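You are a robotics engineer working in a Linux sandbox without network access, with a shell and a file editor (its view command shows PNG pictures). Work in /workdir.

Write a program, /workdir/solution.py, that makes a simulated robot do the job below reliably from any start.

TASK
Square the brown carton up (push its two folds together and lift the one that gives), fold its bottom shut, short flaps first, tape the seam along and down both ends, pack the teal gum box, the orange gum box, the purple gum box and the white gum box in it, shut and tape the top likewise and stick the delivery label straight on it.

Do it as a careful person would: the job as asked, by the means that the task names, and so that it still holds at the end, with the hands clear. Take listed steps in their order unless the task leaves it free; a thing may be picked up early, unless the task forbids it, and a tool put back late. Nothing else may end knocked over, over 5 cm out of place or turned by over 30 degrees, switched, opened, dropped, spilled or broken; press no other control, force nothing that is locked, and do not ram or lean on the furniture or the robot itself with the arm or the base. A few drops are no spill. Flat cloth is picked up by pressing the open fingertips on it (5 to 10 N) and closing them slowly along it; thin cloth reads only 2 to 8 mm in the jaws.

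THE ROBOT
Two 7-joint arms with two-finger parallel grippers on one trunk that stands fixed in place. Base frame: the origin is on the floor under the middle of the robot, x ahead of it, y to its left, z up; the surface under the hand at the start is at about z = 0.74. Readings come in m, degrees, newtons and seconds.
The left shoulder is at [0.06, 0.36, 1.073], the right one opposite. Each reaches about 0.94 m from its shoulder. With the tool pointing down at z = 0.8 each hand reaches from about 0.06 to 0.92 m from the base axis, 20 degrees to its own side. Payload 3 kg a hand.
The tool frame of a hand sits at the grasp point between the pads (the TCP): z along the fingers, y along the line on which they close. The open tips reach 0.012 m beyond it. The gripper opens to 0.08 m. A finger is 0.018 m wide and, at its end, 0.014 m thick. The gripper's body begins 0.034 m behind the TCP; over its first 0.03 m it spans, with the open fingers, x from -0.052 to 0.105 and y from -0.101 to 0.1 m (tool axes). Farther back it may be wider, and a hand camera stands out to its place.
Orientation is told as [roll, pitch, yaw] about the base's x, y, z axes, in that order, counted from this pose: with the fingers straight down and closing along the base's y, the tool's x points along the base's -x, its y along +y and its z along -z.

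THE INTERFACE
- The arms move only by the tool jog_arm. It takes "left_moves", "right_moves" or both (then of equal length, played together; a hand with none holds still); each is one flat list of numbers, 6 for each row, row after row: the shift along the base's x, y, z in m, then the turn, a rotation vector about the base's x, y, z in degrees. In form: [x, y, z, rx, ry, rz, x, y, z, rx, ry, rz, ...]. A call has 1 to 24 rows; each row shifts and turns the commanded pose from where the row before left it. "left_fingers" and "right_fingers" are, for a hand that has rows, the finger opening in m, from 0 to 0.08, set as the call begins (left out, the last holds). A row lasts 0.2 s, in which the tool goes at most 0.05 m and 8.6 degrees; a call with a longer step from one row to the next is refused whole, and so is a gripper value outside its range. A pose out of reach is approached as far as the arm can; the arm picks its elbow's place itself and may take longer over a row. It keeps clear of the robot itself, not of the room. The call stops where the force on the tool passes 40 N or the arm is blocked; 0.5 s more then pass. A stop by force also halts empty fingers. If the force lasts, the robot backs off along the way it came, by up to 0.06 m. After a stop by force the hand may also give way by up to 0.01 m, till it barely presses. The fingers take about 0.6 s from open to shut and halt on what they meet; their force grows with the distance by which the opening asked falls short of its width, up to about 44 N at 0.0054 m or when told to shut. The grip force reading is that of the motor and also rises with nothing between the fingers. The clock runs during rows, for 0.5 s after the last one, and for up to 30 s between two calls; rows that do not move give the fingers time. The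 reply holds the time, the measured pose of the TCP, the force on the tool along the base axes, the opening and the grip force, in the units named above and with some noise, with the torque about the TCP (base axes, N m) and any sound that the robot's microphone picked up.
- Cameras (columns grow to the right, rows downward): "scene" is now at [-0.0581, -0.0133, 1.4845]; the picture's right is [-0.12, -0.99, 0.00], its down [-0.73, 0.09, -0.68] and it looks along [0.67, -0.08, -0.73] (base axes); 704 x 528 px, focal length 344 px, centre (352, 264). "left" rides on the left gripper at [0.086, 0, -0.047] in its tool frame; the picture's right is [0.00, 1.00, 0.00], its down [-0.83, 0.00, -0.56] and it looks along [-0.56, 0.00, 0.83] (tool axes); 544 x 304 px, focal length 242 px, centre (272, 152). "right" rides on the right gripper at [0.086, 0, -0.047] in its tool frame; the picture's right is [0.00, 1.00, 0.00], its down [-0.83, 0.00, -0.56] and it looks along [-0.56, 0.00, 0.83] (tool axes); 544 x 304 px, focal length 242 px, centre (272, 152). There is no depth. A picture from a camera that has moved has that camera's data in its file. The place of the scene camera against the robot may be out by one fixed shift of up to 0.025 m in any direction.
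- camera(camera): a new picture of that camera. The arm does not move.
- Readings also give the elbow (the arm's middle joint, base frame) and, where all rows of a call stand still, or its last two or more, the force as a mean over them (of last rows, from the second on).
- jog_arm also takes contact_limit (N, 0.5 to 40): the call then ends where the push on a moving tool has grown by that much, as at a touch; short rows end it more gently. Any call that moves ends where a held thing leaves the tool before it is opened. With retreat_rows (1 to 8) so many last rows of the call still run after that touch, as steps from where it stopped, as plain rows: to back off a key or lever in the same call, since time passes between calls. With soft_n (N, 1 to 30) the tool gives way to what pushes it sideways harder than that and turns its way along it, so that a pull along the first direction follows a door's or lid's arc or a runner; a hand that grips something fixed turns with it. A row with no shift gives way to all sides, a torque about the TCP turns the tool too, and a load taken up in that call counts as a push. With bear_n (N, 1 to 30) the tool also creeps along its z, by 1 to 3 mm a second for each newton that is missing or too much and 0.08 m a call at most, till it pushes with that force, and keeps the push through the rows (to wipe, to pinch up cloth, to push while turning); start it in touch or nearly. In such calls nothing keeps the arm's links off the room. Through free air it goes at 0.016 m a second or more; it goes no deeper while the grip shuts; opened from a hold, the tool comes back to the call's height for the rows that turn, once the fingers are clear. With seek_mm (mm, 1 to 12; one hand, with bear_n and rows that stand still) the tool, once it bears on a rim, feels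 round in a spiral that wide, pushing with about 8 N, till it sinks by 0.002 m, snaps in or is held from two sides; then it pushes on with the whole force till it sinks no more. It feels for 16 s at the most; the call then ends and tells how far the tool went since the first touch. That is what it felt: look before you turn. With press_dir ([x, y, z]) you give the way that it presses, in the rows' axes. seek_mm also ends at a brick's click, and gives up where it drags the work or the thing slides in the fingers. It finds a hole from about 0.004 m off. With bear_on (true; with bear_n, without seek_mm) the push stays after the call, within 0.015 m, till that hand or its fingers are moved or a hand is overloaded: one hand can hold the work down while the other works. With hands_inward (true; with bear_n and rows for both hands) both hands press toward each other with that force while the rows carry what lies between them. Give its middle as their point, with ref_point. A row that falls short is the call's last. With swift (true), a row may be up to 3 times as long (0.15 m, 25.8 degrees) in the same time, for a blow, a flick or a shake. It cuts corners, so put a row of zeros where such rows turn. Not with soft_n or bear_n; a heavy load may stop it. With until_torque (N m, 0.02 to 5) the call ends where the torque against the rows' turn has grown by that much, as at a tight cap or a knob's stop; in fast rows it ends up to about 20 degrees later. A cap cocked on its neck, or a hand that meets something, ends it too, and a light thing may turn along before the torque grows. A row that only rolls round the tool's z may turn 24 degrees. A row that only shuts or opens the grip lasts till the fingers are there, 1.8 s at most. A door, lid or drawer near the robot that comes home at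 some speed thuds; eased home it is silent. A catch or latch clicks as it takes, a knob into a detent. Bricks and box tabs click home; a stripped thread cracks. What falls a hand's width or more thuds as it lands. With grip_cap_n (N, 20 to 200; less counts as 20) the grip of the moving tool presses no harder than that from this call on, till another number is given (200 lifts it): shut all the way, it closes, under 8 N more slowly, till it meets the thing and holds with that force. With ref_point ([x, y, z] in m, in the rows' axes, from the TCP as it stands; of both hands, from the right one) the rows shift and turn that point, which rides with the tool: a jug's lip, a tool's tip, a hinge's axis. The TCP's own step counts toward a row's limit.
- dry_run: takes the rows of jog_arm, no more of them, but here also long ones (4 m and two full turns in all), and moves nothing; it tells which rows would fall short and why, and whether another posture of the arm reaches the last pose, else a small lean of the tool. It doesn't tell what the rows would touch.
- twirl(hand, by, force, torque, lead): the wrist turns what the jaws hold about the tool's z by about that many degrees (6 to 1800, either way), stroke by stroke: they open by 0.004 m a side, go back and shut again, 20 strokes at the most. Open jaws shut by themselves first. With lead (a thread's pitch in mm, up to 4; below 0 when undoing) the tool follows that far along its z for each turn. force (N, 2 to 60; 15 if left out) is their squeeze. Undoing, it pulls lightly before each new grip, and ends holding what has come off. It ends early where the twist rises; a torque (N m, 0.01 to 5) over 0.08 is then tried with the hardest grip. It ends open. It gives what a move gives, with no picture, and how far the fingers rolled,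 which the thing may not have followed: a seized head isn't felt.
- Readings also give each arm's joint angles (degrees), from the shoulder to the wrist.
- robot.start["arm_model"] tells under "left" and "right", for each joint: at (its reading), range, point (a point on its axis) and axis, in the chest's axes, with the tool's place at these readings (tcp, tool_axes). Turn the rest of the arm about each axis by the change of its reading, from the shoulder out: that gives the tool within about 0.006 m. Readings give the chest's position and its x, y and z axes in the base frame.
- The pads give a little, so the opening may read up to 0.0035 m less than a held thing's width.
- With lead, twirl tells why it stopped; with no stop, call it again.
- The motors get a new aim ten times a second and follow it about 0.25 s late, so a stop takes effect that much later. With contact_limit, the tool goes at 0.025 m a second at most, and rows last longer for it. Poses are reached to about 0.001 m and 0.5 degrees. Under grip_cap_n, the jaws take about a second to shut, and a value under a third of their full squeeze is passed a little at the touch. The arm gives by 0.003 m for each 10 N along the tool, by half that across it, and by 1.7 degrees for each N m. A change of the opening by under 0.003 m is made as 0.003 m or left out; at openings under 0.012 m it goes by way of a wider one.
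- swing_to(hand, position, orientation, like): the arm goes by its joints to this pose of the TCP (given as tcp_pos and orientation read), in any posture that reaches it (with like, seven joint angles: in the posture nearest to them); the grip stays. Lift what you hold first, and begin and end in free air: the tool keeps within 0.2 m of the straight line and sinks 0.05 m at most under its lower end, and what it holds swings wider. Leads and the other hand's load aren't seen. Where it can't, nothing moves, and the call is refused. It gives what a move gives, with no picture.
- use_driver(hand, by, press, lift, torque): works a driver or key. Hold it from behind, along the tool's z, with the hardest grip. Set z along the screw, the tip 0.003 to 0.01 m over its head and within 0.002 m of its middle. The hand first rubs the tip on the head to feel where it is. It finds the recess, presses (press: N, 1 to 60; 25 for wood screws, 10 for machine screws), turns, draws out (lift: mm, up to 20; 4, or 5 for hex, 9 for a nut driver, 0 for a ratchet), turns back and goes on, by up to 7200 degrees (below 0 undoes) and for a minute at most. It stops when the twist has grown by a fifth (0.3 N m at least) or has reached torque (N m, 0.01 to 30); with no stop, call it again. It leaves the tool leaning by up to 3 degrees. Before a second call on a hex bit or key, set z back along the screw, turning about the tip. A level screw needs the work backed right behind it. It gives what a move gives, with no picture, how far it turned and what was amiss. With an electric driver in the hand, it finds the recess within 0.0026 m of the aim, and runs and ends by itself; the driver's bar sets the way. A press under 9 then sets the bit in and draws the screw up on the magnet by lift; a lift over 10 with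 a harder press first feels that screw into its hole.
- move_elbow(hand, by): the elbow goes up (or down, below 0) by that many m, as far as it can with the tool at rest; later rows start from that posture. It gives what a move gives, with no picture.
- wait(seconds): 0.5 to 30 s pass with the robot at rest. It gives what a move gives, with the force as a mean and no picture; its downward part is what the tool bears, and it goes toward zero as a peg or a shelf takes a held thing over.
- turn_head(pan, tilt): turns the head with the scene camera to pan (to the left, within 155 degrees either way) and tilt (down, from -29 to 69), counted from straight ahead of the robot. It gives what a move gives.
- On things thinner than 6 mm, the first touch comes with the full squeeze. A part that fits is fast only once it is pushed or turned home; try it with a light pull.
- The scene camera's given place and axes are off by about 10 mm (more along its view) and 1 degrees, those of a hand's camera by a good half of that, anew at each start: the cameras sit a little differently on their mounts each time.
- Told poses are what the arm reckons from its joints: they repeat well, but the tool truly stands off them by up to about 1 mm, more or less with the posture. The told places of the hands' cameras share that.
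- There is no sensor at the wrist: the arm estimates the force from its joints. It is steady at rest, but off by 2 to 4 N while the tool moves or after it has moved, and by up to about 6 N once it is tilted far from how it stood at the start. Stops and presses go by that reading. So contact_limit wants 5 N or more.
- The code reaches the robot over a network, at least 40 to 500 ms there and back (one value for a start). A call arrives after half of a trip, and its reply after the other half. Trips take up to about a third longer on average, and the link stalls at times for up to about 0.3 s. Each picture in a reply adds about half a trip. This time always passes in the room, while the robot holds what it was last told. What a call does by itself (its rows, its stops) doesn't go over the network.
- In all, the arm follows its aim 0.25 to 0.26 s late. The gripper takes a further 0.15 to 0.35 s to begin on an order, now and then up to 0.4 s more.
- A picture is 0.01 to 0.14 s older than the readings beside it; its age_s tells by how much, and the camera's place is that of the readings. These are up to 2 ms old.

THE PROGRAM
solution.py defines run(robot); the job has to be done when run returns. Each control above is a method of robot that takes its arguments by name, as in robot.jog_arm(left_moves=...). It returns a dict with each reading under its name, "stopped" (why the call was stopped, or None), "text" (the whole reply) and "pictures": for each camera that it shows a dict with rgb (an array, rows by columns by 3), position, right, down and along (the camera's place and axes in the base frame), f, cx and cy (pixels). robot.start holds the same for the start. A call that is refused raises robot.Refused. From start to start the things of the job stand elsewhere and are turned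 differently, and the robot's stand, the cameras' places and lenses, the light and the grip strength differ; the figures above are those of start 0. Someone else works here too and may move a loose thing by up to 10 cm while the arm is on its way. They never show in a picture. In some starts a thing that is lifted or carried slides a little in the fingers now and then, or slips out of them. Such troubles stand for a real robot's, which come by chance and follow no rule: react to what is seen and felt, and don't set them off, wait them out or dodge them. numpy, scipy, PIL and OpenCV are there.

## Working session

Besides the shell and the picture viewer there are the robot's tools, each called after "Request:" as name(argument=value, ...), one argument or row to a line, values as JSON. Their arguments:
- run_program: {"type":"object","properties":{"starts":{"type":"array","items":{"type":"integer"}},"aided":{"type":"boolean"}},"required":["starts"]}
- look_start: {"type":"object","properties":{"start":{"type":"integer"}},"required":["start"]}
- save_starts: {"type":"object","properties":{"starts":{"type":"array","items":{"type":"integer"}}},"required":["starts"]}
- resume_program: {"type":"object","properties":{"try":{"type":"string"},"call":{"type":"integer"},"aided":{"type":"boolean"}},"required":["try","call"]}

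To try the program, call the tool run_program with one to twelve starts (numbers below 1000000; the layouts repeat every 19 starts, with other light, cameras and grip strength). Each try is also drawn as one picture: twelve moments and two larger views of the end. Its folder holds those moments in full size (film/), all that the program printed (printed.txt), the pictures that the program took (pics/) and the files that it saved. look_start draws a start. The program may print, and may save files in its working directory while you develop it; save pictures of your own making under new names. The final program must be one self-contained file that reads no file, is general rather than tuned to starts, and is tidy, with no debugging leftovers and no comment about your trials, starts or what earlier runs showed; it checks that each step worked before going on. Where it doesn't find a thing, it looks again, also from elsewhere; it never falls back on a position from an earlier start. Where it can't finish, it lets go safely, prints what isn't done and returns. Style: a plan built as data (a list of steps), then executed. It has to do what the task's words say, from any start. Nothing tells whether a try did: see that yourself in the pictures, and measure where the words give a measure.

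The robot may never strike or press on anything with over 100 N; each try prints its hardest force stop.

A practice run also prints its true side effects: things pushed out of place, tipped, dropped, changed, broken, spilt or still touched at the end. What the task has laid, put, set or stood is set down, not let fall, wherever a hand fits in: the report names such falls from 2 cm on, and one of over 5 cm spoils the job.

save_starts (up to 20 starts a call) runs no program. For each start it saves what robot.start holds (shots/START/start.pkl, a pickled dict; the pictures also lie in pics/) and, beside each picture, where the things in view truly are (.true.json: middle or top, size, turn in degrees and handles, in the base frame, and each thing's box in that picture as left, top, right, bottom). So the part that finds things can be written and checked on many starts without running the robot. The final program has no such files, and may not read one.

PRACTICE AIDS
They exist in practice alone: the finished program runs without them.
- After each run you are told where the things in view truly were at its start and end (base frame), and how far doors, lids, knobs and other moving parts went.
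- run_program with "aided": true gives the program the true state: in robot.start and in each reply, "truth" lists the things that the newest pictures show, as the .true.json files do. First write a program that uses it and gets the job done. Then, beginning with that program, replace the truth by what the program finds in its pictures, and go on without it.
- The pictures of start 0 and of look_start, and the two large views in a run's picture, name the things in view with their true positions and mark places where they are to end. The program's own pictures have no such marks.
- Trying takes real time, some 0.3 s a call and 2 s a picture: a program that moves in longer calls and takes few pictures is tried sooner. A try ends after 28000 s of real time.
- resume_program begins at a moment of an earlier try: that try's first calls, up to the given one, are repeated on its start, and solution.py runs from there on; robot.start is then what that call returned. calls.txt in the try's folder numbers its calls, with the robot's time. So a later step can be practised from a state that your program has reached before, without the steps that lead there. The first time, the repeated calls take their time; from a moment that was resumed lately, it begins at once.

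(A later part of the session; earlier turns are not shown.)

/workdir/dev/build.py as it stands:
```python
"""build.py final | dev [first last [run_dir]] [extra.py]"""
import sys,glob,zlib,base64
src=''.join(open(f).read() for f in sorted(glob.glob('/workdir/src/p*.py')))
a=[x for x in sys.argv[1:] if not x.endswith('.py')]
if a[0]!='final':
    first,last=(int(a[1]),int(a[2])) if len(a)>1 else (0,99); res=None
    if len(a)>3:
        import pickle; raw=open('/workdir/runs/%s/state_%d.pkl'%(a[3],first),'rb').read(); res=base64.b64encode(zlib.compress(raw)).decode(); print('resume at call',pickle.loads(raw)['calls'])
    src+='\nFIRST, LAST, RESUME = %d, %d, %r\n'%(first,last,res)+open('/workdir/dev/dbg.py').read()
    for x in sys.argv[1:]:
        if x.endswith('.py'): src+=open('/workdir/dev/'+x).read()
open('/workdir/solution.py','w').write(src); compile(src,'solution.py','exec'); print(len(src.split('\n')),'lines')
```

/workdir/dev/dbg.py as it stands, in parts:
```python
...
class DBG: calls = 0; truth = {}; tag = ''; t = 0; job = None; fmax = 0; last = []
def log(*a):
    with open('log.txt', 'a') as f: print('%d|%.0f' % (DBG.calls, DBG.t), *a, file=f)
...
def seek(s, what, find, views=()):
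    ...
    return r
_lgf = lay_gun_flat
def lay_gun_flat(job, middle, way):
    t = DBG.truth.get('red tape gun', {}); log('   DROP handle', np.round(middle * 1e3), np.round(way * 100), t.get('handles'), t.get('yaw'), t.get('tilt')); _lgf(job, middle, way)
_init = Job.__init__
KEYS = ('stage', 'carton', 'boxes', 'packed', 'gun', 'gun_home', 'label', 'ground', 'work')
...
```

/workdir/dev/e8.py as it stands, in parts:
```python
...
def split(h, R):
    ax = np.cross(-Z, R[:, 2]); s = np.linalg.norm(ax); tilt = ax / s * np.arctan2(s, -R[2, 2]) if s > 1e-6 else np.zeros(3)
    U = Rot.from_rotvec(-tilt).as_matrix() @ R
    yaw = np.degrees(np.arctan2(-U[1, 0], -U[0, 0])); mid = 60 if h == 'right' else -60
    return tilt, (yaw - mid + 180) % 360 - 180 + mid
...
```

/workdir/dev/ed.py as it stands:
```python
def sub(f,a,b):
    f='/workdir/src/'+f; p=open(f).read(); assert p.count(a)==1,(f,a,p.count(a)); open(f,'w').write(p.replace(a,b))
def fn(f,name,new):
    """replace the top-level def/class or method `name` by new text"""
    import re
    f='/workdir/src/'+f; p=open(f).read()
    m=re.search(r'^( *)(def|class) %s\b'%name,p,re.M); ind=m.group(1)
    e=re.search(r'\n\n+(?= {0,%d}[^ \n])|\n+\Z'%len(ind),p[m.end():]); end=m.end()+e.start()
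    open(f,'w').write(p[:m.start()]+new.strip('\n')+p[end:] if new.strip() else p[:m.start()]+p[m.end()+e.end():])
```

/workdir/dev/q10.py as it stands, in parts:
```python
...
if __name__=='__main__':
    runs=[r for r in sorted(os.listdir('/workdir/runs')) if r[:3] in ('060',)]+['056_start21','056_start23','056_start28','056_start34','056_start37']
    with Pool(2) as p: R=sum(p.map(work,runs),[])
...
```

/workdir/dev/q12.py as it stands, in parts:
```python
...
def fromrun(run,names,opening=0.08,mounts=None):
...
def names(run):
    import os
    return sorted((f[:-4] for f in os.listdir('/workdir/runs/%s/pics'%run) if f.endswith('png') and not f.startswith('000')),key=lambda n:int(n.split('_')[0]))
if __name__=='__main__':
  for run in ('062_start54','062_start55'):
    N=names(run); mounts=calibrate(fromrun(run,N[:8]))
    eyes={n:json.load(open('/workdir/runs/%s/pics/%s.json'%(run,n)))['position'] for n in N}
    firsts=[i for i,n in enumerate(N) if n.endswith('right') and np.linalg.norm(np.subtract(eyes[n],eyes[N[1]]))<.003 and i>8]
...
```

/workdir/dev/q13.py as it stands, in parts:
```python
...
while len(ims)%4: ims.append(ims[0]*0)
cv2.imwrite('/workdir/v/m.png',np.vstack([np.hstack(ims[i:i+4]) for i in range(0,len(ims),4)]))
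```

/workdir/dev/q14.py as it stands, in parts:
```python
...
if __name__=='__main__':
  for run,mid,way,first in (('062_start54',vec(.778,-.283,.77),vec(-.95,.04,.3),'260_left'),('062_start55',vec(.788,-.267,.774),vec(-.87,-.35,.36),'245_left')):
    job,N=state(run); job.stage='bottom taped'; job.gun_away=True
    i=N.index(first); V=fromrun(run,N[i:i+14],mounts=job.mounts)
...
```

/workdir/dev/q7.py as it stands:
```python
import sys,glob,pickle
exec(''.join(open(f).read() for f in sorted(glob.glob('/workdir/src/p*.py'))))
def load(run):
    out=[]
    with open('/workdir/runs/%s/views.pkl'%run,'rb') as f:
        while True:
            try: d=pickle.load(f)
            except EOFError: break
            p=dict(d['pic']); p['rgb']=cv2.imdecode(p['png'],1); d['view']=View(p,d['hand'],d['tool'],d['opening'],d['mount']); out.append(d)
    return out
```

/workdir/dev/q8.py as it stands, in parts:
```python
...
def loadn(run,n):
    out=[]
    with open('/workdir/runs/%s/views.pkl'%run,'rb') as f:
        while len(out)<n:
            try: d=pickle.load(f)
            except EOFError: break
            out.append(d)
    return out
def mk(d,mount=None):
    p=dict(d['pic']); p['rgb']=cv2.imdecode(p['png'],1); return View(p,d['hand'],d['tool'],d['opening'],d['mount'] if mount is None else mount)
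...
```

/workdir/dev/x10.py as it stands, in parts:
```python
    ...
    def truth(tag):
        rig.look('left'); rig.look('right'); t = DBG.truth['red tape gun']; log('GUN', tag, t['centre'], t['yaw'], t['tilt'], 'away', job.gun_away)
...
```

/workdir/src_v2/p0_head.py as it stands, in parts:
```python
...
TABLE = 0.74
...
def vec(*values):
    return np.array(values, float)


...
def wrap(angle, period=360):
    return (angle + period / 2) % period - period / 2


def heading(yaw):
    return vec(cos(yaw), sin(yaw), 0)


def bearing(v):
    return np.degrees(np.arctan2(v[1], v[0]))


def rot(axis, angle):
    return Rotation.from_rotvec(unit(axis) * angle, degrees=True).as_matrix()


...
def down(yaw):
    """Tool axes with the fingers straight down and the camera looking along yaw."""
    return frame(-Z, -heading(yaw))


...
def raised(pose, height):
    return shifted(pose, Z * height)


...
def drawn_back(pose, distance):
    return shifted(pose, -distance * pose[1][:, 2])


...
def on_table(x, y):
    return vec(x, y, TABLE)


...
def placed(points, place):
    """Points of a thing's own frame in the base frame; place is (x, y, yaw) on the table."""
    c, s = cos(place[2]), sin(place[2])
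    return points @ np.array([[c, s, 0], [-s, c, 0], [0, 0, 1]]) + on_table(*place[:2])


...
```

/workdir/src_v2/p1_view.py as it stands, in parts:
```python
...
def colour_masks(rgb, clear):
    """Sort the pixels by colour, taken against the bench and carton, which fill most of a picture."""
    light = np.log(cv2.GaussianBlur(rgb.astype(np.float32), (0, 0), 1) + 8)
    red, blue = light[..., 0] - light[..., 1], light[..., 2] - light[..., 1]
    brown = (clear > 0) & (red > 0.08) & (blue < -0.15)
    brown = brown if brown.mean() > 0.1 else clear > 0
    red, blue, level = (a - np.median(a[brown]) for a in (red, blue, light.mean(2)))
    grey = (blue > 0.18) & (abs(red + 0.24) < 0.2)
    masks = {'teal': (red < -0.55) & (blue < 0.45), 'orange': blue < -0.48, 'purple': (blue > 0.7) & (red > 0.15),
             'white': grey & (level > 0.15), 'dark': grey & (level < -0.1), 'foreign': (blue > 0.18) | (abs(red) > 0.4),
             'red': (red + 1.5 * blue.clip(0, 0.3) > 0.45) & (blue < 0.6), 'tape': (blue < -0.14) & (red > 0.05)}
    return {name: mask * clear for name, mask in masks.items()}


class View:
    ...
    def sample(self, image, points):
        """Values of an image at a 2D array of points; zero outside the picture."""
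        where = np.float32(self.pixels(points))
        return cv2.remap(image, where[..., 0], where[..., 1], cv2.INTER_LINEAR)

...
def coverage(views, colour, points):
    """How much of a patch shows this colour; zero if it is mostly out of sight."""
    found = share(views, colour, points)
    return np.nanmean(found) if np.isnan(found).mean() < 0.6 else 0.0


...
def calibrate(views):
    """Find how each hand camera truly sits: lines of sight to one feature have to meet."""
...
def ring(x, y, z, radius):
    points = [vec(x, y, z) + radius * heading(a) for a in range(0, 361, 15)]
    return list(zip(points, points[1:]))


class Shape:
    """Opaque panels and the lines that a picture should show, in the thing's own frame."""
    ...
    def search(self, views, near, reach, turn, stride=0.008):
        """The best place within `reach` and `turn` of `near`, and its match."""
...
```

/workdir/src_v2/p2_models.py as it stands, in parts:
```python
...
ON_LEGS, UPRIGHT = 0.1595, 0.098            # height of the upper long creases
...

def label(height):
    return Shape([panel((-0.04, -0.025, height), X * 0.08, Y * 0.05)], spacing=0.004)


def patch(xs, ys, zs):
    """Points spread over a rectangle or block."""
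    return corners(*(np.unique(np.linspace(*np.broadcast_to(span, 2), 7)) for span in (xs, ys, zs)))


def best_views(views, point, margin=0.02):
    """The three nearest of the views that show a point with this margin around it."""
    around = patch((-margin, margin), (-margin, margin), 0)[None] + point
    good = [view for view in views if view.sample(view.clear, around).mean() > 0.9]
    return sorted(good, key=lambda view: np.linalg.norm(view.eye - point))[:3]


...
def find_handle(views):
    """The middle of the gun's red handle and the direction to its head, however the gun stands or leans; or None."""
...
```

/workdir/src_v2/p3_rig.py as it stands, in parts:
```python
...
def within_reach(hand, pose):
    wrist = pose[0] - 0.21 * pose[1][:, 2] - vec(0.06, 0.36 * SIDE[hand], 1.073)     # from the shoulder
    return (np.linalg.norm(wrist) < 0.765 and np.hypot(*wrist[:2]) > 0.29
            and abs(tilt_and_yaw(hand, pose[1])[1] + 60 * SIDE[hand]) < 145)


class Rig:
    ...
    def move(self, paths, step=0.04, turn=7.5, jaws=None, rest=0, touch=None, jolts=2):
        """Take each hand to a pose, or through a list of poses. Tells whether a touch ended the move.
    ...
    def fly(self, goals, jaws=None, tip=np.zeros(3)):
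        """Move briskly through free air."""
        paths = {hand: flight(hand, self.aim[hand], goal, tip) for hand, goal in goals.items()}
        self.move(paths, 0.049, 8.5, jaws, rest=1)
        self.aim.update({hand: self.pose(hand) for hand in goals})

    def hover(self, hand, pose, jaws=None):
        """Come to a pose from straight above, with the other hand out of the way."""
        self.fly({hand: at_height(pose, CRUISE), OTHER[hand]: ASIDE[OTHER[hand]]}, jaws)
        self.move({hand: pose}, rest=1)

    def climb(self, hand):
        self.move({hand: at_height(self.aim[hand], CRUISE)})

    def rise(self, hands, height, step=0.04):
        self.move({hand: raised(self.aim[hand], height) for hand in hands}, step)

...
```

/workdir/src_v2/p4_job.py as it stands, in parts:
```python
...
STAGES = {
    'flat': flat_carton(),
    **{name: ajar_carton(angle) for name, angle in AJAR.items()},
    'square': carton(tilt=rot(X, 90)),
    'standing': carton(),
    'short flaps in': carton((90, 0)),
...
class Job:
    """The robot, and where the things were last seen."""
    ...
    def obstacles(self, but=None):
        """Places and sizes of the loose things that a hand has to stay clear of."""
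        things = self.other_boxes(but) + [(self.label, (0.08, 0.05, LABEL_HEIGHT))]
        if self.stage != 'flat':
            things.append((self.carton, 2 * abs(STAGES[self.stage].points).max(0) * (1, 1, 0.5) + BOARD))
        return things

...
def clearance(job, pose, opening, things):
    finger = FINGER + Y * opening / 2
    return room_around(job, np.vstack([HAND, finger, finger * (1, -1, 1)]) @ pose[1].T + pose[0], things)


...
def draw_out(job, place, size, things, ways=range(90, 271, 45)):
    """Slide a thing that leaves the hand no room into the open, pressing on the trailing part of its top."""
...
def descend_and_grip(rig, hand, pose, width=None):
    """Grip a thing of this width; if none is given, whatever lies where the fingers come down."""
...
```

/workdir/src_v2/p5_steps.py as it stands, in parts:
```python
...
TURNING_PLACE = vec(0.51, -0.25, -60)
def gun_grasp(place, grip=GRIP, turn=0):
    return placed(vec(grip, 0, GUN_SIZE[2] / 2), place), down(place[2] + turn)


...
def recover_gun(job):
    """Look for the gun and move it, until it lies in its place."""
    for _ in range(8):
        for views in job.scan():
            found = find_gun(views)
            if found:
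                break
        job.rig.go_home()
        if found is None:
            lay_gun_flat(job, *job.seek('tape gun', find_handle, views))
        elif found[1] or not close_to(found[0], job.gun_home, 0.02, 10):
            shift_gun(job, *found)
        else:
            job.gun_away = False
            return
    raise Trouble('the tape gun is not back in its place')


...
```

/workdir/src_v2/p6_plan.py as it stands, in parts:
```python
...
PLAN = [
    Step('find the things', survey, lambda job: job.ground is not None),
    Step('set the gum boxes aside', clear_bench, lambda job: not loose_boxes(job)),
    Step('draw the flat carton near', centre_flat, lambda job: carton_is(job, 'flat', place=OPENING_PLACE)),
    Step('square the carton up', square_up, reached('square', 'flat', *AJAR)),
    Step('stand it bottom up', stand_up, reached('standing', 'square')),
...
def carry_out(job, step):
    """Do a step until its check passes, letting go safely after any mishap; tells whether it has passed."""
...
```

```bash
cd /workdir/dev; cat > e_tmp.py <<'EOF'
from ed import *
fn('p5_steps.py','lay_gun_flat','''
def lay_gun_flat(job, middle, way):
    """Take the gun as it stands or leans, and set it down aslant on the open bench, so that it sinks on a side."""
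    rig, yaw, handle_up, things = job.rig, bearing(way), way[2] < -0.3, job.obstacles()
    handle, roll = middle - way * 0.03 * handle_up - Z * 0.006, middle + way * 0.125
    handle[2] = max(handle[2], TABLE + 0.022)
    grips = [(0, handle, 15 if handle_up else -25)]
    if not handle_up and abs(roll[2] - TABLE - 0.078) < 0.02:       # it stands on its roll
        grips.append((0.125, on_table(*roll[:2]) + Z * 0.088, 0))
    poses = {(grip, turn): (point, rot(heading(yaw + 90), pitch) @ down(yaw + turn))
             for (grip, point, pitch), turn in product(grips, (0, 180))}
    rooms = {key: min(clearance(job, pose, 0.08, things), 0.01) for key, pose in poses.items()
             if within_reach('right', pose)}
    if max(rooms.values(), default=-1) < -0.03:
        head = vec(*roll[:2], yaw), (0.11, 0.06, roll[2] - TABLE + 0.03)
        draw_out(job, vec(*middle[:2], 0), (0.02, 0.02, middle[2] - TABLE + 0.01), things + [head])
        return
    best = max(rooms, key=rooms.get)
    point, axes = gun_grasp(TURNING_PLACE, *best)
    aslant = point + Z * 0.025, rot(heading(TURNING_PLACE[2]), -40 if handle_up else 40) @ axes
    rig.hover('right', raised(poses[best], 0.1), 0.08)
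    descend_and_grip(rig, 'right', poses[best])
    rig.rise(['right'], 0.24, 0.02)
    rig.fly({'right': raised(aslant, 0.26)})
    rig.move({'right': raised(aslant, 0.15)}, 0.02)
    rig.move({'right': aslant}, 0.005, touch=8)
    rig.grip('right', 0.08)
    rig.move({'right': drawn_back(rig.aim['right'], 0.12)}, 0.015)
    rig.climb('right')
''')
fn('p6_plan.py','run','''
def run(robot):
    job, done = Job(robot), {step.name: False for step in PLAN}
    for step in PLAN:
        done[step.name] = carry_out(job, step)
        if step.vital and not done[step.name]:
            break
    undone = [name for name in done if not done[name]]
    print('Not done: ' + '; '.join(undone) if undone else 'The carton is packed, taped and labelled.')
''')
EOF
python3 e_tmp.py
python3 - <<'EOF'
import pickle
for run,c in (('062_start54',220),('062_start55',206)):
    st=pickle.load(open('/workdir/runs/%s/state_off.pkl'%run,'rb')); st['calls']=c; pickle.dump(st,open('/workdir/runs/%s/state_9.pkl'%run,'wb'))
EOF
python3 build.py dev 9 10 062_start54
```

```text
resume at call 220
1867 lines
```

Request:
resume_program(
  try="062_start54",
  call=220,
  aided=true,
)

```text
start 54: the program ran to its end; ended at 618 s after 53 calls; force stops 0; side effects: none; picture: runs/063_start54/film.png
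truly, at the start (base frame, m): brown carton middle [0.63, -0.23, 0.742], turned -131.0 degrees; teal gum box middle [0.632, -0.036, 0.758], turned 142.0 degrees; brown carton inside top [0.599, -0.202, 0.806], turned -131.0 degrees; orange gum box middle [0.473, -0.06, 0.758], turned -27.0 degrees; purple gum box middle [0.784, -0.092, 0.758], turned 39.0 degrees; white gum box middle [0.63, 0.096, 0.758], turned 113.0 degrees; delivery label middle [0.771, 0.043, 0.815], turned -91.0 degrees; brown carton back wall middle [0.548, -0.324, 0.75], turned to 178.0 degrees (shut 90.0, open 0.0); white lead middle [0.641, 0.28, 0.743]; brown carton back bottom flap middle [0.488, -0.272, 0.75], turned to 0.0 degrees (shut 90.0, open 0.0); brown carton back top flap middle [0.609, -0.377, 0.75], turned to 0.0 degrees (shut 90.0, open 0.0); white plug middle [0.759, 0.232, 0.746], turned -90.0 degrees; white plug middle [0.759, 0.328, 0.746], turned -90.0 degrees; label feeder middle [0.814, 0.042, 0.777], turned -91.0 degrees; brown carton front bottom flap middle [0.57, -0.177, 0.742], turned to 0.0 degrees (shut 90.0, open 0.0); brown carton front top flap middle [0.691, -0.282, 0.742], turned to 0.0 degrees (shut 90.0, open 0.0)
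truly, at the end (base frame, m): brown carton middle [0.528, 0.065, 0.851], turned -175.0 degrees; teal gum box middle [0.461, 0.493, 0.758], turned -1.0 degrees; brown carton inside top [0.534, 0.001, 0.894], turned -175.0 degrees; orange gum box middle [0.46, 0.392, 0.758], turned 0.0 degrees; purple gum box middle [0.461, 0.29, 0.758], turned 90.0 degrees; white gum box middle [0.459, 0.591, 0.758], turned 0.0 degrees; delivery label middle [0.771, 0.043, 0.815], turned -91.0 degrees; brown carton right bottom flap middle [0.466, -0.007, 0.895], turned to 90.9 degrees (shut 90.0, open 0.0); brown carton back bottom flap middle [0.53, -0.032, 0.899], turned to 90.4 degrees (shut 90.0, open 0.0); brown carton front bottom flap middle [0.531, 0.033, 0.899], turned to 90.4 degrees (shut 90.0, open 0.0); brown carton back wall middle [0.532, -0.064, 0.851], turned to 93.1 degrees (shut 90.0, open 0.0); brown carton right wall middle [0.434, -0.008, 0.851], turned to 86.9 degrees (shut 90.0, open 0.0); brown carton left wall middle [0.627, 0.008, 0.851], turned to 86.9 degrees (shut 90.0, open 0.0); brown carton right top flap middle [0.434, -0.008, 0.775], turned to -0.0 degrees (shut 90.0, open 0.0); brown carton front top flap middle [0.528, 0.065, 0.771], turned to -0.1 degrees (shut 90.0, open 0.0); brown carton back top flap middle [0.532, -0.063, 0.771], turned to 1.2 degrees (shut 90.0, open 0.0)
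truly, parts that move: brown carton back wall turns from 90 (shut) to 0 (open) degrees: 178 at the start, 45 to 178 on the way, 93.1 at the end; brown carton back bottom flap turns from 90 (shut) to 0 (open) degrees: 0 at the start, 0 to 90.4 on the way, 90.4 at the end; brown carton back top flap turns from 90 (shut) to 0 (open) degrees: 0 at the start, 0 to 2.5 on the way, 1.2 at the end; brown carton front bottom flap turns from 90 (shut) to 0 (open) degrees: 0 at the start, -1 to 90.4 on the way, 90.4 at the end; brown carton front top flap turns from 90 (shut) to 0 (open) degrees: 0 at the start, -0.8 to 1.3 on the way, -0.1 at the end; brown carton left bottom flap turns from 90 (shut) to 0 (open) degrees: 0 at the start, 0 to 151.4 on the way, 90.6 at the end; brown carton left wall turns from 90 (shut) to 0 (open) degrees: 2 at the start, 2 to 135 on the way, 86.9 at the end; brown carton left top flap turns from 90 (shut) to 0 (open) degrees: 0 at the start, 0 to 0 on the way, 0 at the end
put the tape gun back: stopped in row 4 (right hand): the held thing left the tool; the commanded pose is now the measured one
The carton is packed, taped and labelled.
```

```bash
cd /workdir; cut -c1-200 runs/063_start54/log.txt; grep -v "^$" runs/063_start54/trace.txt | awk -F'|' '{print $1 "|" $3}' | cut -c1-120 | sed -n 8,34p
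```

```text
220|0 == 9 put the tape gun back
242|551    DROP handle [ 777. -284.  770.] [-96.   3.  29.] [[0.78, -0.284, 0.772]] -175.0 90
246|561   stop: stopped in row 8 (right hand): the force on the tool changed by as much as was asked; the 
248|565   stop: stopped in row 4 (right hand): the held thing left the tool; the commanded pose is now the
248|565 TROUBLE stopped in row 4 (right hand): the held thing left the tool; the commanded pose is now the measured one 
254|575    gun at [743, -211, 153] False 2
272|614    gun at [610, -556, 356] False 2
273|618 END cpu 21
273|618     teal gum box {'centre': [0.461, 0.493, 0.758], 'yaw': -1.0, 'tilt': 0, 'foot_top_z': [0.74, 0.776]}
273|618     orange gum box {'centre': [0.46, 0.392, 0.758], 'yaw': 0.0, 'tilt': 0, 'foot_top_z': [0.74, 0.776]}
273|618     purple gum box {'centre': [0.461, 0.29, 0.758], 'yaw': 90.0, 'tilt': 0, 'foot_top_z': [0.74, 0.776]}
273|618     white gum box {'centre': [0.459, 0.591, 0.758], 'yaw': 0.0, 'tilt': 0, 'foot_top_z': [0.74, 0.776]}
273|618     delivery label {'centre': [0.771, 0.043, 0.815], 'yaw': -91.0, 'tilt': 0, 'foot_top_z': [0.815, 0.816]}
273|618     red tape gun {'centre': [0.696, -0.206, 0.769], 'yaw': 154.0, 'tilt': 0, 'foot_top_z': [0.74, 0.798], 'handles': [[0.787, -0.233, 0.769]]}
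242 551 jog | r [427, -142, 1118] F[0, -2, -1] T[-0.0, -0.1, -0.2] w79.9 g0 j6=68
243 556 jog | r [658, -279, 1039] F[1, 0, -1] T[-0.2, 0.1, -0.1] w79.9 g0 j6=60
244 558 jog | r [658, -280, 927] F[0, -1, 0] T[-0.0, 0.0, -0.0] w79.9 g0 j6=45
245 559 jog | r [658, -280, 887] F[0, 0, -1] T[-0.1, 0.1, 0.1] w79.9 g0 j6=40
246 561 jog | r [658, -281, 858] F[0, -1, -2] T[-0.1, -0.3, 0.1] w79.9 g0 j6=37
247 564 jog | r [658, -280, 859] F[0, 0, -1] T[-0.0, -0.2, -0.0] w54.1 g21 j6=37
248 565 jog | r [658, -281, 930] F[0, 0, -1] T[-0.1, 0.0, -0.0] w5.5 g0 j6=45
249 567 jog | r [657, -280, 960] F[1, -1, -2] T[0.1, -0.1, 0.0] w0.0 g17 j6=49
250 568 jog | r [658, -281, 1040] F[0, 0, -1] T[0.1, -0.2, -0.1] w0.0 g16 j6=59
251 573 jog | r [426, -142, 1118] F[0, -1, -2] T[0.2, -0.0, 0.0] w79.4 g0 j6=67
252 575 jog | r [487, -314, 1032] F[1, -1, -1] T[-0.0, 0.2, 0.0] w79.4 g0 j6=54
255 579 jog | r [426, -141, 1118] F[0, -1, -1] T[0.1, 0.0, -0.0] w79.4 g0 j6=67
256 584 jog | r [744, -212, 1039] F[0, 0, 0] T[-0.2, -0.2, 0.1] w60.5 g0 j6=68
258 586 jog | r [732, -203, 831] F[0, -1, -1] T[0.1, 0.0, 0.0] w60.5 g0 j6=44
259 589 jog | r [731, -203, 769] F[0, 0, -1] T[0.2, -0.1, 0.0] w60.5 g0 j6=40
260 592 jog | r [731, -203, 770] F[0, -1, 0] T[0.2, -0.1, 0.1] w22.0 g21 j6=39
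261 593 jog | r [731, -203, 819] F[0, -1, -6] T[-0.0, -0.3, 0.0] w22.0 g20 j6=43
262 599 jog | r [624, -558, 819] F[0, -1, -5] T[0.2, 0.2, 0.1] w22.0 g21 j6=37
263 600 jog | r [623, -558, 819] F[0, 0, -6] T[0.0, 0.4, 0.0] w22.0 g21 j6=36
264 601 jog | r [625, -557, 799] F[1, -1, -4] T[-0.0, 0.4, 0.1] w22.0 g21 j6=35
265 603 jog | r [626, -557, 770] F[0, 0, -3] T[-0.1, 0.0, 0.1] w22.0 g22 j6=32
266 605 jog | r [626, -557, 769] F[0, 1, 0] T[-0.1, 0.0, 0.1] w60.1 g0 j6=33
267 607 jog | r [625, -557, 1040] F[0, 0, -1] T[-0.0, -0.1, 0.0] w60.1 g0 j6=60
268 611 jog | r [427, -142, 1117] F[1, 0, -3] T[-0.1, 0.1, 0.1] w80.1 g0 j6=65
269 612 swi | r [426, -142, 1118] F[0, -1, -1] T[0.0, -0.0, 0.1] w80.1 g0 j6=66
270 614 jog | r [486, -315, 1033] F[1, 0, -1] T[-0.1, 0.0, 0.0] w80.1 g0 j6=54
273 618 jog | r [427, -142, 1118] F[0, -1, -2] T[0.1, 0.0, -0.1] w80.1 g0 j6=66
```

View /workdir/runs/063_start54/film.png

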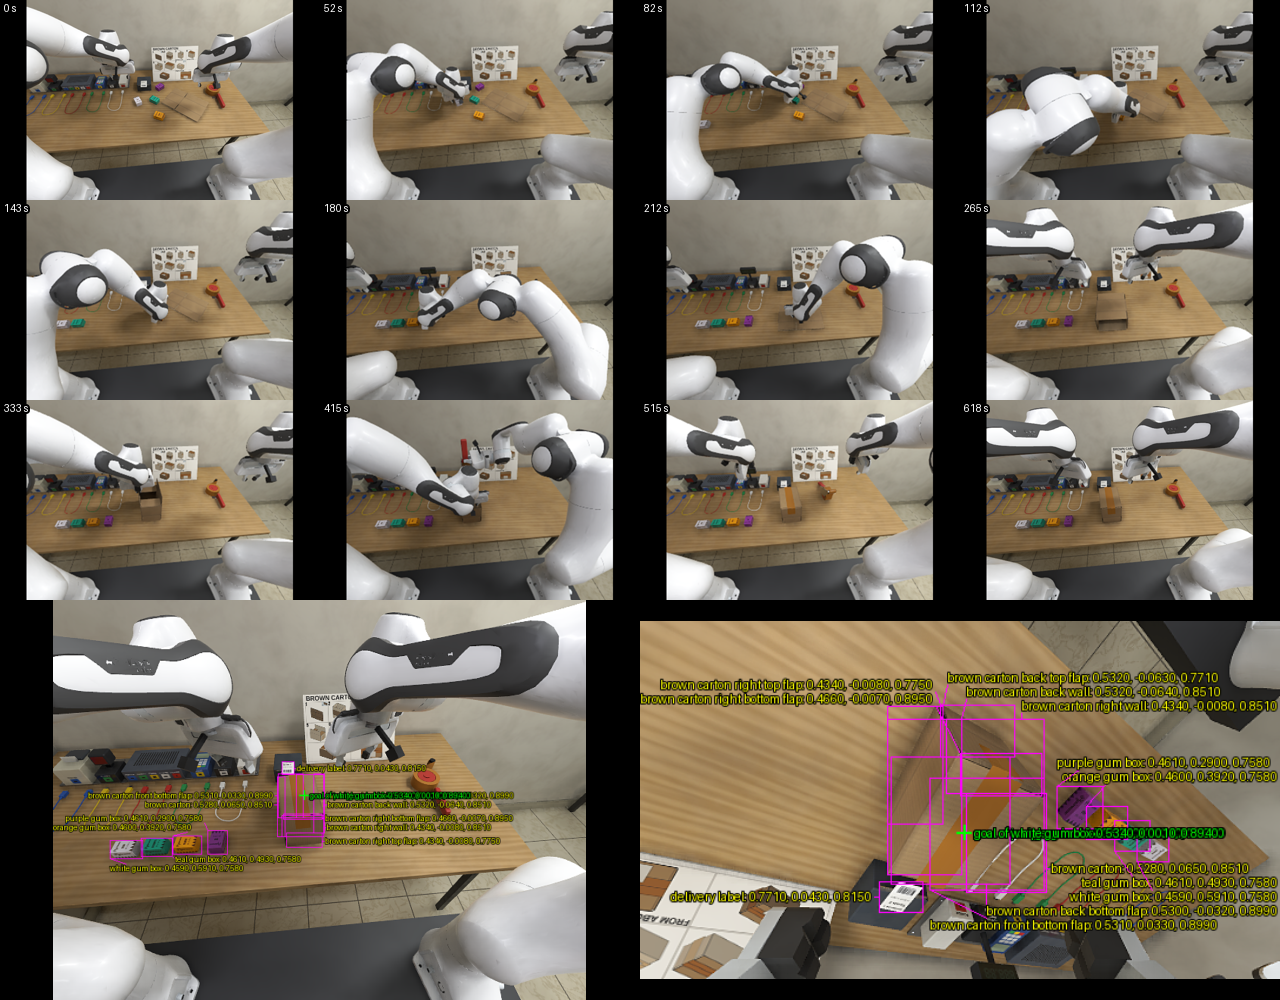

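```bash
cd /workdir/dev; sed -n 135,219p ../src/p1_view.py; cat > q15.py <<'EOF'
exec(open('q8.py').read().split("def rim")[0])
def roll_shape():
    lines=np.array([*ring(0,0,-0.024,0.053),*ring(0,0,0.024,0.053),*ring(0,0,0.024,0.038)])[...,[0,2,1]]*(1,-1,1)+Z*0.053
    return lines
for run,calls in (('063_start54',(242,)),('060_start38',(481,)),('056_start21',(267,300))):
    D=loadn(run,10000)
    for c in calls:
        sel=[d for d in D if d['call']<=c][-14:]; V=[mk(d) for d in sel]
        t=[t for d in sel for t in d['truth'] if 'gun' in t['name']][-1]
        mid,way=find_handle(V); ty=t['yaw']; true=vec(*t['handles'][0])+heading(ty)*.125*np.hypot(*way[:2])
        roll=mid+way*.125; side=heading(ty+90)
        print(run,c,'yaw err',wrap(bearing(way)-ty).round(1),'lateral',round((roll-true)@side*1e3,1))
        cube=patch(*[(-0.035,0.035)]*3)
        sc={a:coverage(V,'tape',mid+rot(Z,a)@way*.125+cube) for a in range(-16,17,2)}; a=max(sc,key=sc.get)
        print('   by colour',wrap(bearing(way)+a-ty).round(1),round((mid+rot(Z,a)@way*.125-true)@side*1e3,1))
        for sgn in (1,-1):
          for near in (best_views(V,roll,.06),):
            p,m=Shape(lines=roll_shape()*(1,sgn,1),spacing=.006).search(near,vec(*roll[:2],bearing(way)),.025,10,.004)
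            print('   by edges',sgn,round(m,2),wrap(p[2]-ty).round(1),round((on_table(*p[:2])-true)@side*1e3,1),round((on_table(*p[:2])-true)@heading(ty)*1e3,1))
EOF
time python3 q15.py
```

```text
    for gate in (16, 4, 1.5):
        gaps, heights = misses(guess)
        keep = (abs(gaps) < gate) & (heights > -0.04) & (heights < 0.2)
        guess = least_squares(lambda g: np.r_[misses(g)[0][keep], 0.4 * g], guess,
                              loss='cauchy', f_scale=gate / 3).x
    misses(guess)
    return dict(zip(HANDS, guess.reshape(2, 6) * spread))


# ---------------------------------------------------------------- shapes

def panel(corner, a, b):
    return np.array([corner, a, b], float)


def border(plate):
    o, a, b = plate
    return [(o, o + a), (o + a, o + a + b), (o + a + b, o + b), (o + b, o)]


def cuboid(xs, ys, zs):
    o, (a, b, c) = vec(xs[0], ys[0], zs[0]), np.diag([np.ptp(xs), np.ptp(ys), np.ptp(zs)])
    return [panel(o + c, a, b), panel(o, a, c), panel(o + b, a, c), panel(o, b, c), panel(o + a, b, c)]


def ring(x, y, z, radius):
    points = [vec(x, y, z) + radius * heading(a) for a in range(0, 361, 15)]
    return list(zip(points, points[1:]))


class Shape:
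    """Opaque panels and the lines that a picture should show, in the thing's own frame."""

    def __init__(self, panels=(), lines=None, spacing=0.008):
        self.panels = np.array(panels).reshape(-1, 3, 3)
        if lines is None:
            lines = [line for plate in panels for line in border(plate)]
        points, tangents = [], []
        for a, b in {tuple(np.round(np.add(a, b), 4)): (np.array(a), np.array(b)) for a, b in lines}.values():
            count = max(1, round(np.linalg.norm(b - a) / spacing))
            points += [a + (b - a) * (i + 0.5) / count for i in range(count)]
            tangents += [unit(b - a)] * count
        self.points, self.tangents = np.array(points), np.array(tangents)

    def seen_from(self, view, place):
        """Which of the points no panel hides."""
        sight = (view.eye - on_table(*place[:2])) @ rot(Z, place[2]) - self.points
        seen = np.ones(len(sight), bool)
        for o, a, b in self.panels:
            local = np.linalg.inv(np.column_stack([a, b, unit(np.cross(a, b))])).T
            start, way = (self.points - o) @ local, sight @ local
            share = -start[:, 2] / (way[:, 2] + 1e-12)
            hit = start[:, :2] + share[:, None] * way[:, :2]
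            seen &= ~((share > 0.012) & (hit > -0.002).all(1) & (hit < 1.002).all(1))
        return seen

    def match(self, views, place, detail='plain', shifts=np.zeros((1, 3)), seen=None):
        """Mean agreement with the pictures at `place`, once for each shift from there."""
        total, count = 0, 0
        for view, mask in zip(views, seen or [self.seen_from(view, place) for view in views]):
            if mask.any():
                points = placed(self.points[mask], place) + shifts[:, None]
                total += view.agreement(points, self.tangents[mask] @ rot(Z, place[2]).T, detail).sum(1)
                count += view.sample(view.clear, points).sum(1).clip(0.6 * mask.sum())
        return total / np.maximum(count, 1) + np.zeros(len(shifts))

    def refine(self, views, place):
        for detail in ('coarse', 'fine'):
            seen = [self.seen_from(view, place) for view in views]
            steps = np.vstack([np.zeros(3), np.diag([0.003, 0.003, 2])])
            place = minimize(lambda p: -self.match(views, p, detail, seen=seen)[0], place, method='Nelder-Mead',
                             options=dict(initial_simplex=place + steps, xatol=0.01, fatol=1e-4)).x
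        return place

    def search(self, views, near, reach, turn, stride=0.008):
        """The best place within `reach` and `turn` of `near`, and its match."""
        grid = np.arange(-reach, reach + 1e-6, stride)
        shifts = corners(grid, grid, (0,))
        trials = []
        for yaw in near[2] + np.linspace(-turn, turn, int(turn / 2.5) + 1):
            scores = self.match(views, (*near[:2], yaw), 'coarse', shifts)
            trials.append((scores.max(), (*(near[:2] + shifts[scores.argmax(), :2]), yaw)))
        places = [self.refine(views, vec(*place)) for _, place in sorted(trials)[-3:]]
        scores = [self.match(views, place)[0] for place in places]
        return places[np.argmax(scores)], max(scores)
063_start54 242 yaw err -7.0 lateral -14.8
   by colour -5.0 -10.6
   by edges 1 0.22 -1.1 -3.9 1.8
   by edges -1 0.17 2.1 0.2 3.6
060_start38 481 yaw err 10.1 lateral 23.5
   by colour 4.1 10.6
   by edges 1 0.33 0.4 51.2 8.1
   by edges -1 0.43 0.4 3.2 8.4
056_start21 267 yaw err -10.6 lateral -19.5
   by colour 1.4 4.6
   by edges 1 0.26 -0.9 0.4 16.1
   by edges -1 0.42 -0.7 0.2 15.9
056_start21 300 yaw err 3.1 lateral 14.1
   by colour -2.9 1.9
   by edges 1 0.36 -1.0 1.3 14.0
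   by edges -1 0.62 -0.4 1.0 14.2
real	0m6.042s
user	0m6.006s
sys	0m0.297s
```

```bash
cd /workdir/dev; cat > q15.py <<'EOF'
exec(open('q8.py').read().split("def rim")[0]); exec(open('q12.py').read().split("if __name__")[0].split('\n',1)[1])
def shp(rings): return Shape(lines=np.array([l for y,r in rings for l in ring(0,0.053,y,r)])[...,[0,2,1]],spacing=.006)
SH={'3':shp(((-.024,.053),(.024,.053),(.024,.038))),'2':shp(((.024,.053),(.024,.038)))}
cases=[]
for run,calls in (('063_start54',(242,)),('060_start38',(481,)),('056_start21',(267,300))):
    D=loadn(run,10000)
    for c in calls:
        sel=[d for d in D if d['call']<=c][-14:]; t=[t for d in sel for t in d['truth'] if 'gun' in t['name']][-1]
        cases.append((run,[mk(d) for d in sel],t))
for run,firsts in (('062_start55',('245_left','477_left')),('062_start54',('676_left',))):
    N=names(run); m=calibrate(fromrun(run,N[:8]))
    for f in firsts: cases.append((run,fromrun(run,N[N.index(f):N.index(f)+14],mounts=m),None))
for run,V,t in cases:
        mid,way=find_handle(V); roll=mid+way*.125
        ty=t['yaw'] if t else bearing(way); true=vec(*t['handles'][0])+heading(ty)*.125*np.hypot(*way[:2]) if t else roll; side=heading(ty+90)
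        print(run,'truth' if t else 'rel')
        for k,s in SH.items():
          for near in (best_views(V,roll,.06),V):
            p,m=s.search(near,vec(*roll[:2],bearing(way)),.028,15,.004)
            print('   ',k,len(near),round(m,2),wrap(p[2]-ty).round(1),round((on_table(*p[:2])-true)@side*1e3,1),round((on_table(*p[:2])-true)@heading(ty)*1e3,1))
EOF
time python3 q15.py
```

```text
063_start54 truth
    3 3 0.17 1.8 0.1 5.1
    3 14 0.31 0.3 1.0 11.8
    2 3 0.22 -0.2 1.4 11.4
    2 14 0.37 -0.2 1.5 11.7
060_start38 truth
    3 3 0.43 0.4 3.2 8.5
    3 14 0.35 0.4 3.2 8.8
    2 3 0.58 0.5 3.2 8.5
    2 14 0.42 0.5 3.3 8.9
056_start21 truth
    3 3 0.42 -0.7 0.2 15.9
    3 14 0.25 -1.3 0.3 15.3
    2 3 0.51 -0.2 0.1 16.1
    2 14 0.31 -0.8 0.4 15.7
056_start21 truth
    3 3 0.62 -0.5 1.0 14.2
    3 14 0.3 -0.9 1.2 14.1
    2 3 0.77 -0.4 1.1 14.3
    2 14 0.35 -0.7 1.2 14.2
062_start55 rel
    3 3 0.37 -10.0 -23.4 9.5
    3 14 0.31 -9.6 -23.6 9.5
    2 3 0.43 -10.1 -22.8 9.6
    2 14 0.33 -10.0 -22.9 9.9
062_start55 rel
    3 3 0.26 0.1 -5.9 14.3
    3 14 0.33 -0.1 -5.8 13.8
    2 3 0.2 8.3 -7.0 -61.4
    2 14 0.35 -0.4 -5.5 13.7
062_start54 rel
    3 3 0.31 -8.9 -16.0 6.9
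    3 14 0.2 -9.0 -15.5 6.5
    2 3 0.39 -9.0 -15.8 7.3
    2 14 0.22 -9.3 -15.0 6.3
real	0m22.775s
user	0m23.023s
sys	0m1.109s
```

```bash
cd /workdir/dev; cat > e_tmp.py <<'EOF'
from ed import *
sub('p2_models.py','''def label(height):''','''def standing_roll():
    """The hub side of the gun's roll when the gun stands on it, x from the handle to the roll."""
    lines = np.array([line for radius in (0.053, 0.038) for line in ring(0, 0.053, 0.024, radius)])
    return Shape(lines=lines[..., [0, 2, 1]], spacing=0.006)


def label(height):''')
sub('p5_steps.py','def lay_gun_flat(job, middle, way):','def lay_gun_flat(job, views):')
sub('p5_steps.py','''    rig, yaw, handle_up, things = job.rig, bearing(way), way[2] < -0.3, job.obstacles()
    handle, roll = middle - way * 0.03 * handle_up - Z * 0.006, middle + way * 0.125
    handle[2] = max(handle[2], TABLE + 0.022)
    grips = [(0, handle, 15 if handle_up else -25)]
    if not handle_up and abs(roll[2] - TABLE - 0.078) < 0.02:       # it stands on its roll
        grips.append((0.125, on_table(*roll[:2]) + Z * 0.088, 0))
''','''    middle, way = job.seek('tape gun', find_handle, views)
    rig, yaw, handle_up, things = job.rig, bearing(way), way[2] < -0.3, job.obstacles()
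    handle, roll = middle - way * 0.03 * handle_up - Z * 0.006, middle + way * 0.135
    handle[2] = max(handle[2], TABLE + 0.022)
    grips = [(0, handle, 15 if handle_up else -25)]
    if not handle_up and abs(roll[2] - TABLE - 0.08) < 0.02:
        place, match = standing_roll().search(views, vec(*roll[:2], yaw), 0.028, 15, 0.004)
        if match > 0.15:
            yaw = place[2]
            grips.insert(0, (0.135, placed(Z * 0.088, place), 0))
''')
sub('p5_steps.py',"lay_gun_flat(job, *job.seek('tape gun', find_handle, views))","lay_gun_flat(job, views)")
p=open('dbg.py').read()
a=p[p.index('_lgf = lay_gun_flat'):p.index('_init = Job.__init__')]
p=p.replace(a,'''_fh = find_handle
def find_handle(views):
    r = _fh(views); t = DBG.truth.get('red tape gun', {})
    if r: log('   DROP handle', np.round(r[0] * 1e3), np.round(r[1] * 100), t.get('handles'), t.get('yaw'), t.get('tilt'))
    return r
''')
open('dbg.py','w').write(p)
EOF
python3 e_tmp.py; python3 build.py dev 9 10 062_start55
```

```text
resume at call 206
1879 lines
```

Request:
resume_program(
  try="062_start55",
  call=206,
  aided=true,
)

```text
start 55: the program ran to its end; ended at 629 s after 74 calls; force stops 0; side effects: none; picture: runs/064_start55/film.png
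truly, at the start (base frame, m): brown carton middle [0.611, -0.124, 0.742], turned -116.0 degrees; teal gum box middle [0.486, 0.103, 0.758], turned 31.0 degrees; brown carton inside top [0.573, -0.105, 0.806], turned -116.0 degrees; orange gum box middle [0.414, 0.202, 0.758], turned 131.0 degrees; purple gum box middle [0.671, 0.092, 0.758], turned 29.0 degrees; white gum box middle [0.533, 0.204, 0.758], turned -15.0 degrees; delivery label middle [0.798, 0.111, 0.815], turned -103.0 degrees; white lead middle [0.591, 0.33, 0.743]; white plug middle [0.709, 0.282, 0.746], turned -90.0 degrees; white plug middle [0.709, 0.378, 0.746], turned -90.0 degrees; brown carton left bottom flap middle [0.557, -0.061, 0.748], turned to 0.0 degrees (shut 90.0, open 0.0); brown carton front bottom flap middle [0.539, -0.088, 0.742], turned to 0.0 degrees (shut 90.0, open 0.0); brown carton back bottom flap middle [0.483, -0.2, 0.75], turned to 0.0 degrees (shut 90.0, open 0.0); brown carton left wall middle [0.625, -0.094, 0.748], turned to 2.0 degrees (shut 90.0, open 0.0); brown carton back wall middle [0.555, -0.236, 0.75], turned to 178.0 degrees (shut 90.0, open 0.0); green plug middle [0.709, 0.442, 0.746], turned -90.0 degrees
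truly, at the end (base frame, m): brown carton middle [0.524, 0.066, 0.851], turned -175.0 degrees; teal gum box middle [0.461, 0.589, 0.758], turned 0.0 degrees; brown carton inside top [0.529, 0.002, 0.894], turned -175.0 degrees; orange gum box middle [0.461, 0.491, 0.758], turned 0.0 degrees; purple gum box middle [0.461, 0.29, 0.758], turned -90.0 degrees; white gum box middle [0.46, 0.388, 0.758], turned 1.0 degrees; delivery label middle [0.798, 0.111, 0.815], turned -103.0 degrees; brown carton right bottom flap middle [0.462, -0.005, 0.896], turned to 90.4 degrees (shut 90.0, open 0.0); brown carton front bottom flap middle [0.527, 0.035, 0.899], turned to 90.4 degrees (shut 90.0, open 0.0); brown carton back bottom flap middle [0.526, -0.03, 0.899], turned to 90.4 degrees (shut 90.0, open 0.0); brown carton back wall middle [0.529, -0.062, 0.851], turned to 93.1 degrees (shut 90.0, open 0.0); brown carton right wall middle [0.43, -0.007, 0.851], turned to 86.9 degrees (shut 90.0, open 0.0); brown carton left wall middle [0.623, 0.011, 0.851], turned to 86.9 degrees (shut 90.0, open 0.0); brown carton front top flap middle [0.524, 0.066, 0.771], turned to 0.0 degrees (shut 90.0, open 0.0); brown carton right top flap middle [0.43, -0.007, 0.775], turned to -0.0 degrees (shut 90.0, open 0.0); brown carton back top flap middle [0.529, -0.062, 0.771], turned to 1.1 degrees (shut 90.0, open 0.0)
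truly, parts that move: brown carton left bottom flap turns from 90 (shut) to 0 (open) degrees: 0 at the start, 0 to 150.5 on the way, 90 at the end; brown carton front bottom flap turns from 90 (shut) to 0 (open) degrees: 0 at the start, -1.2 to 90.4 on the way, 90.4 at the end; brown carton back bottom flap turns from 90 (shut) to 0 (open) degrees: 0 at the start, 0 to 90.4 on the way, 90.4 at the end; brown carton left wall turns from 90 (shut) to 0 (open) degrees: 2 at the start, 2 to 135 on the way, 86.9 at the end; brown carton back wall turns from 90 (shut) to 0 (open) degrees: 178 at the start, 45 to 178 on the way, 93.1 at the end; brown carton back top flap turns from 90 (shut) to 0 (open) degrees: 0 at the start, 0 to 1.9 on the way, 1.1 at the end; brown carton front top flap turns from 90 (shut) to 0 (open) degrees: 0 at the start, -0.5 to 1.6 on the way, 0 at the end; brown carton left top flap turns from 90 (shut) to 0 (open) degrees: 0 at the start, 0 to 0 on the way, 0 at the end
put the tape gun back: stopped in row 5 (right hand): the held thing left the tool; the commanded pose is now the measured one
The carton is packed, taped and labelled.
```

```bash
cd /workdir; cut -c1-160 runs/064_start55/log.txt | head -20; grep -v "^$" runs/064_start55/trace.txt | awk -F'|' '{print $1 "|" $3}' | cut -c1-120 | sed -n 8,26p
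```

```text
206|0 == 9 put the tape gun back
228|513    DROP handle [ 788. -266.  775.] [-87. -34.  34.] [[0.791, -0.266, 0.772]] -169.0 90
240|550   stop: stopped in row 4 (right hand): the force on the tool changed by as much as was asked; the 
247|562    gun at [494, -309, 289] False 2
255|581   stop: stopped in row 5 (right hand): the held thing left the tool; the commanded pose is now the
255|581 TROUBLE stopped in row 5 (right hand): the held thing left the tool; the commanded pose is now the measured one 
261|593    moved red tape gun [ -2. -70.   0.] -> [0.524, -0.416, 0.769] -41.0 0
262|593    gun at [477, -400, 319] False 2
279|626    gun at [502, -458, 338] False 2
280|629 END cpu 21
280|629     teal gum box {'centre': [0.461, 0.589, 0.758], 'yaw': 0.0, 'tilt': 0, 'foot_top_z': [0.74, 0.776]}
280|629     orange gum box {'centre': [0.461, 0.491, 0.758], 'yaw': 0.0, 'tilt': 0, 'foot_top_z': [0.74, 0.776]}
280|629     purple gum box {'centre': [0.461, 0.29, 0.758], 'yaw': -90.0, 'tilt': 0, 'foot_top_z': [0.74, 0.776]}
280|629     white gum box {'centre': [0.46, 0.388, 0.758], 'yaw': 1.0, 'tilt': 0, 'foot_top_z': [0.74, 0.776]}
280|629     delivery label {'centre': [0.798, 0.111, 0.815], 'yaw': -103.0, 'tilt': 0, 'foot_top_z': [0.815, 0.816]}
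280|629     red tape gun {'centre': [0.524, -0.416, 0.769], 'yaw': -41.0, 'tilt': 0, 'foot_top_z': [0.74, 0.798], 'handles': [[0.442, -0.368, 0.769]]}
228 513 jog | r [427, -142, 1118] F[0, 0, -1] T[0.0, 0.2, -0.1] w80.1 g0 j6=67
229 520 jog | r [662, -294, 1039] F[0, -3, -2] T[0.4, 0.1, 0.0] w80.1 g0 j6=60
230 522 jog | r [662, -293, 1038] F[0, -3, -2] T[0.3, 0.2, 0.0] w80.1 g0 j6=60
231 523 jog | r [661, -293, 928] F[0, -2, -4] T[0.1, 0.2, -0.1] w80.1 g0 j6=46
232 524 jog | r [661, -292, 888] F[1, -2, -2] T[0.3, 0.2, -0.1] w80.1 g0 j6=41
233 528 jog | r [661, -292, 828] F[0, 0, -1] T[-0.2, 0.1, 0.0] w80.1 g0 j6=35
234 530 jog | r [661, -293, 828] F[-1, 0, -1] T[-0.2, 0.1, -0.1] w53.9 g40 j6=34
235 533 jog | r [662, -292, 1067] F[1, -1, -6] T[0.0, 0.2, -0.0] w53.9 g40 j6=64
236 538 jog | r [595, -353, 1056] F[2, -2, -6] T[0.1, 0.2, -0.0] w53.9 g40 j6=24
237 541 jog | r [578, -368, 1052] F[0, -2, -4] T[0.1, 0.2, -0.1] w53.9 g40 j6=20
238 543 jog | r [577, -367, 946] F[0, -3, -3] T[0.3, 0.3, 0.1] w53.9 g40 j6=18
239 548 jog | r [576, -367, 830] F[1, -2, -5] T[0.3, 0.2, -0.1] w53.9 g40 j6=25
240 550 jog | r [578, -366, 821] F[1, -2, -3] T[0.2, 0.0, 0.0] w53.9 g40 j6=26
241 552 jog | r [577, -366, 821] F[1, -2, -2] T[0.2, 0.0, 0.0] w80.1 g0 j6=26
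242 554 jog | r [510, -406, 912] F[1, -2, 0] T[0.3, 0.2, -0.1] w79.9 g0 j6=21
243 556 jog | r [509, -406, 1039] F[0, -3, 0] T[0.3, 0.2, 0.1] w79.9 g0 j6=22
244 560 jog | r [426, -143, 1118] F[0, 0, -2] T[0.1, 0.2, 0.0] w79.9 g0 j6=67
245 562 jog | r [486, -314, 1032] F[1, -1, -2] T[0.2, 0.2, -0.1] w79.9 g0 j6=54
248 565 jog | r [426, -142, 1119] F[0, 0, -2] T[0.1, 0.2, -0.1] w79.9 g0 j6=67
```

```bash
cd /workdir/dev; cat > e_tmp.py <<'EOF'
from ed import *
sub('p5_steps.py','''    point, axes = gun_grasp(TURNING_PLACE, *best)
    aslant = point + Z * 0.025, rot(heading(TURNING_PLACE[2]), -40 if handle_up else 40) @ axes
''','''    goal, slant = (TURNING_PLACE, -40) if handle_up else (TURNING_PLACE + (0, 0, 30), 40)
    point, axes = gun_grasp(goal, *best)
    aslant = point + Z * 0.025, rot(heading(goal[2]), slant) @ axes
''')
EOF
python3 e_tmp.py; python3 build.py final
cat > q16.py <<'EOF'
"""Rectified end walls from the tape-check pictures of final-build runs."""
exec(open('q12.py').read().split("if __name__")[0])
from multiprocessing import Pool
def work(run):
    N=names(run); m=calibrate(fromrun(run,N[:8])); J={n:json.load(open('/workdir/runs/%s/pics/%s.json'%(run,n))) for n in N}; out={}
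    for i,n in enumerate(N):
        if n.endswith('left') and J[n]['position'][0]>.68 and J[n]['along'][0]<-.2 and i+1<len(N) and N[i+1].endswith('right') and J[N[i+1]]['position'][0]<.36 and J[N[i+1]]['position'][2]<1.1 and i>8:
            h=ON_LEGS if J[N[i+1]]['position'][2]>1.05 else UPRIGHT; V=fromrun(run,N[i-2:i+2],mounts=m)
            p,_=STAGES['sealed' if h==UPRIGHT else 'bottom taped'].search(V[:2],vec(.525,0,5),.03,10); ims=[]
            for v,x in ((V[2],.099),(V[3],-.099)):
                g=np.stack(np.meshgrid([x],np.arange(-.04,.04,.0005),h+.002-np.arange(-.008,.075,.0005),indexing='ij'),-1)[0].transpose(1,0,2)
                im=v.sample(v.rgb,placed(g,p))[...,::-1].copy()
                for k in range(8): im[16+20*k,:10 if k%5 else 20]=(255,255,255)
                ims.append(im)
            out[h]=np.hstack(ims)
    im=np.hstack([out.get(h,np.zeros((166,320,3),np.uint8)) for h in (ON_LEGS,UPRIGHT)]); cv2.putText(im,run[-7:],(3,160),0,.5,(0,255,255),1); return im
import os
runs=sorted(r for r in os.listdir('/workdir/runs') if r.startswith(sys.argv[1]))
with Pool(2) as p: ims=p.map(work,runs)
if len(ims)%2: ims.append(ims[0]*0)
cv2.imwrite('/workdir/v/m.png',np.vstack([np.hstack(ims[i:i+2]) for i in range(0,len(ims),2)]))
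EOF
time python3 q16.py 062
```

```text
1760 lines
real	0m10.643s
user	0m19.405s
sys	0m0.763s
```

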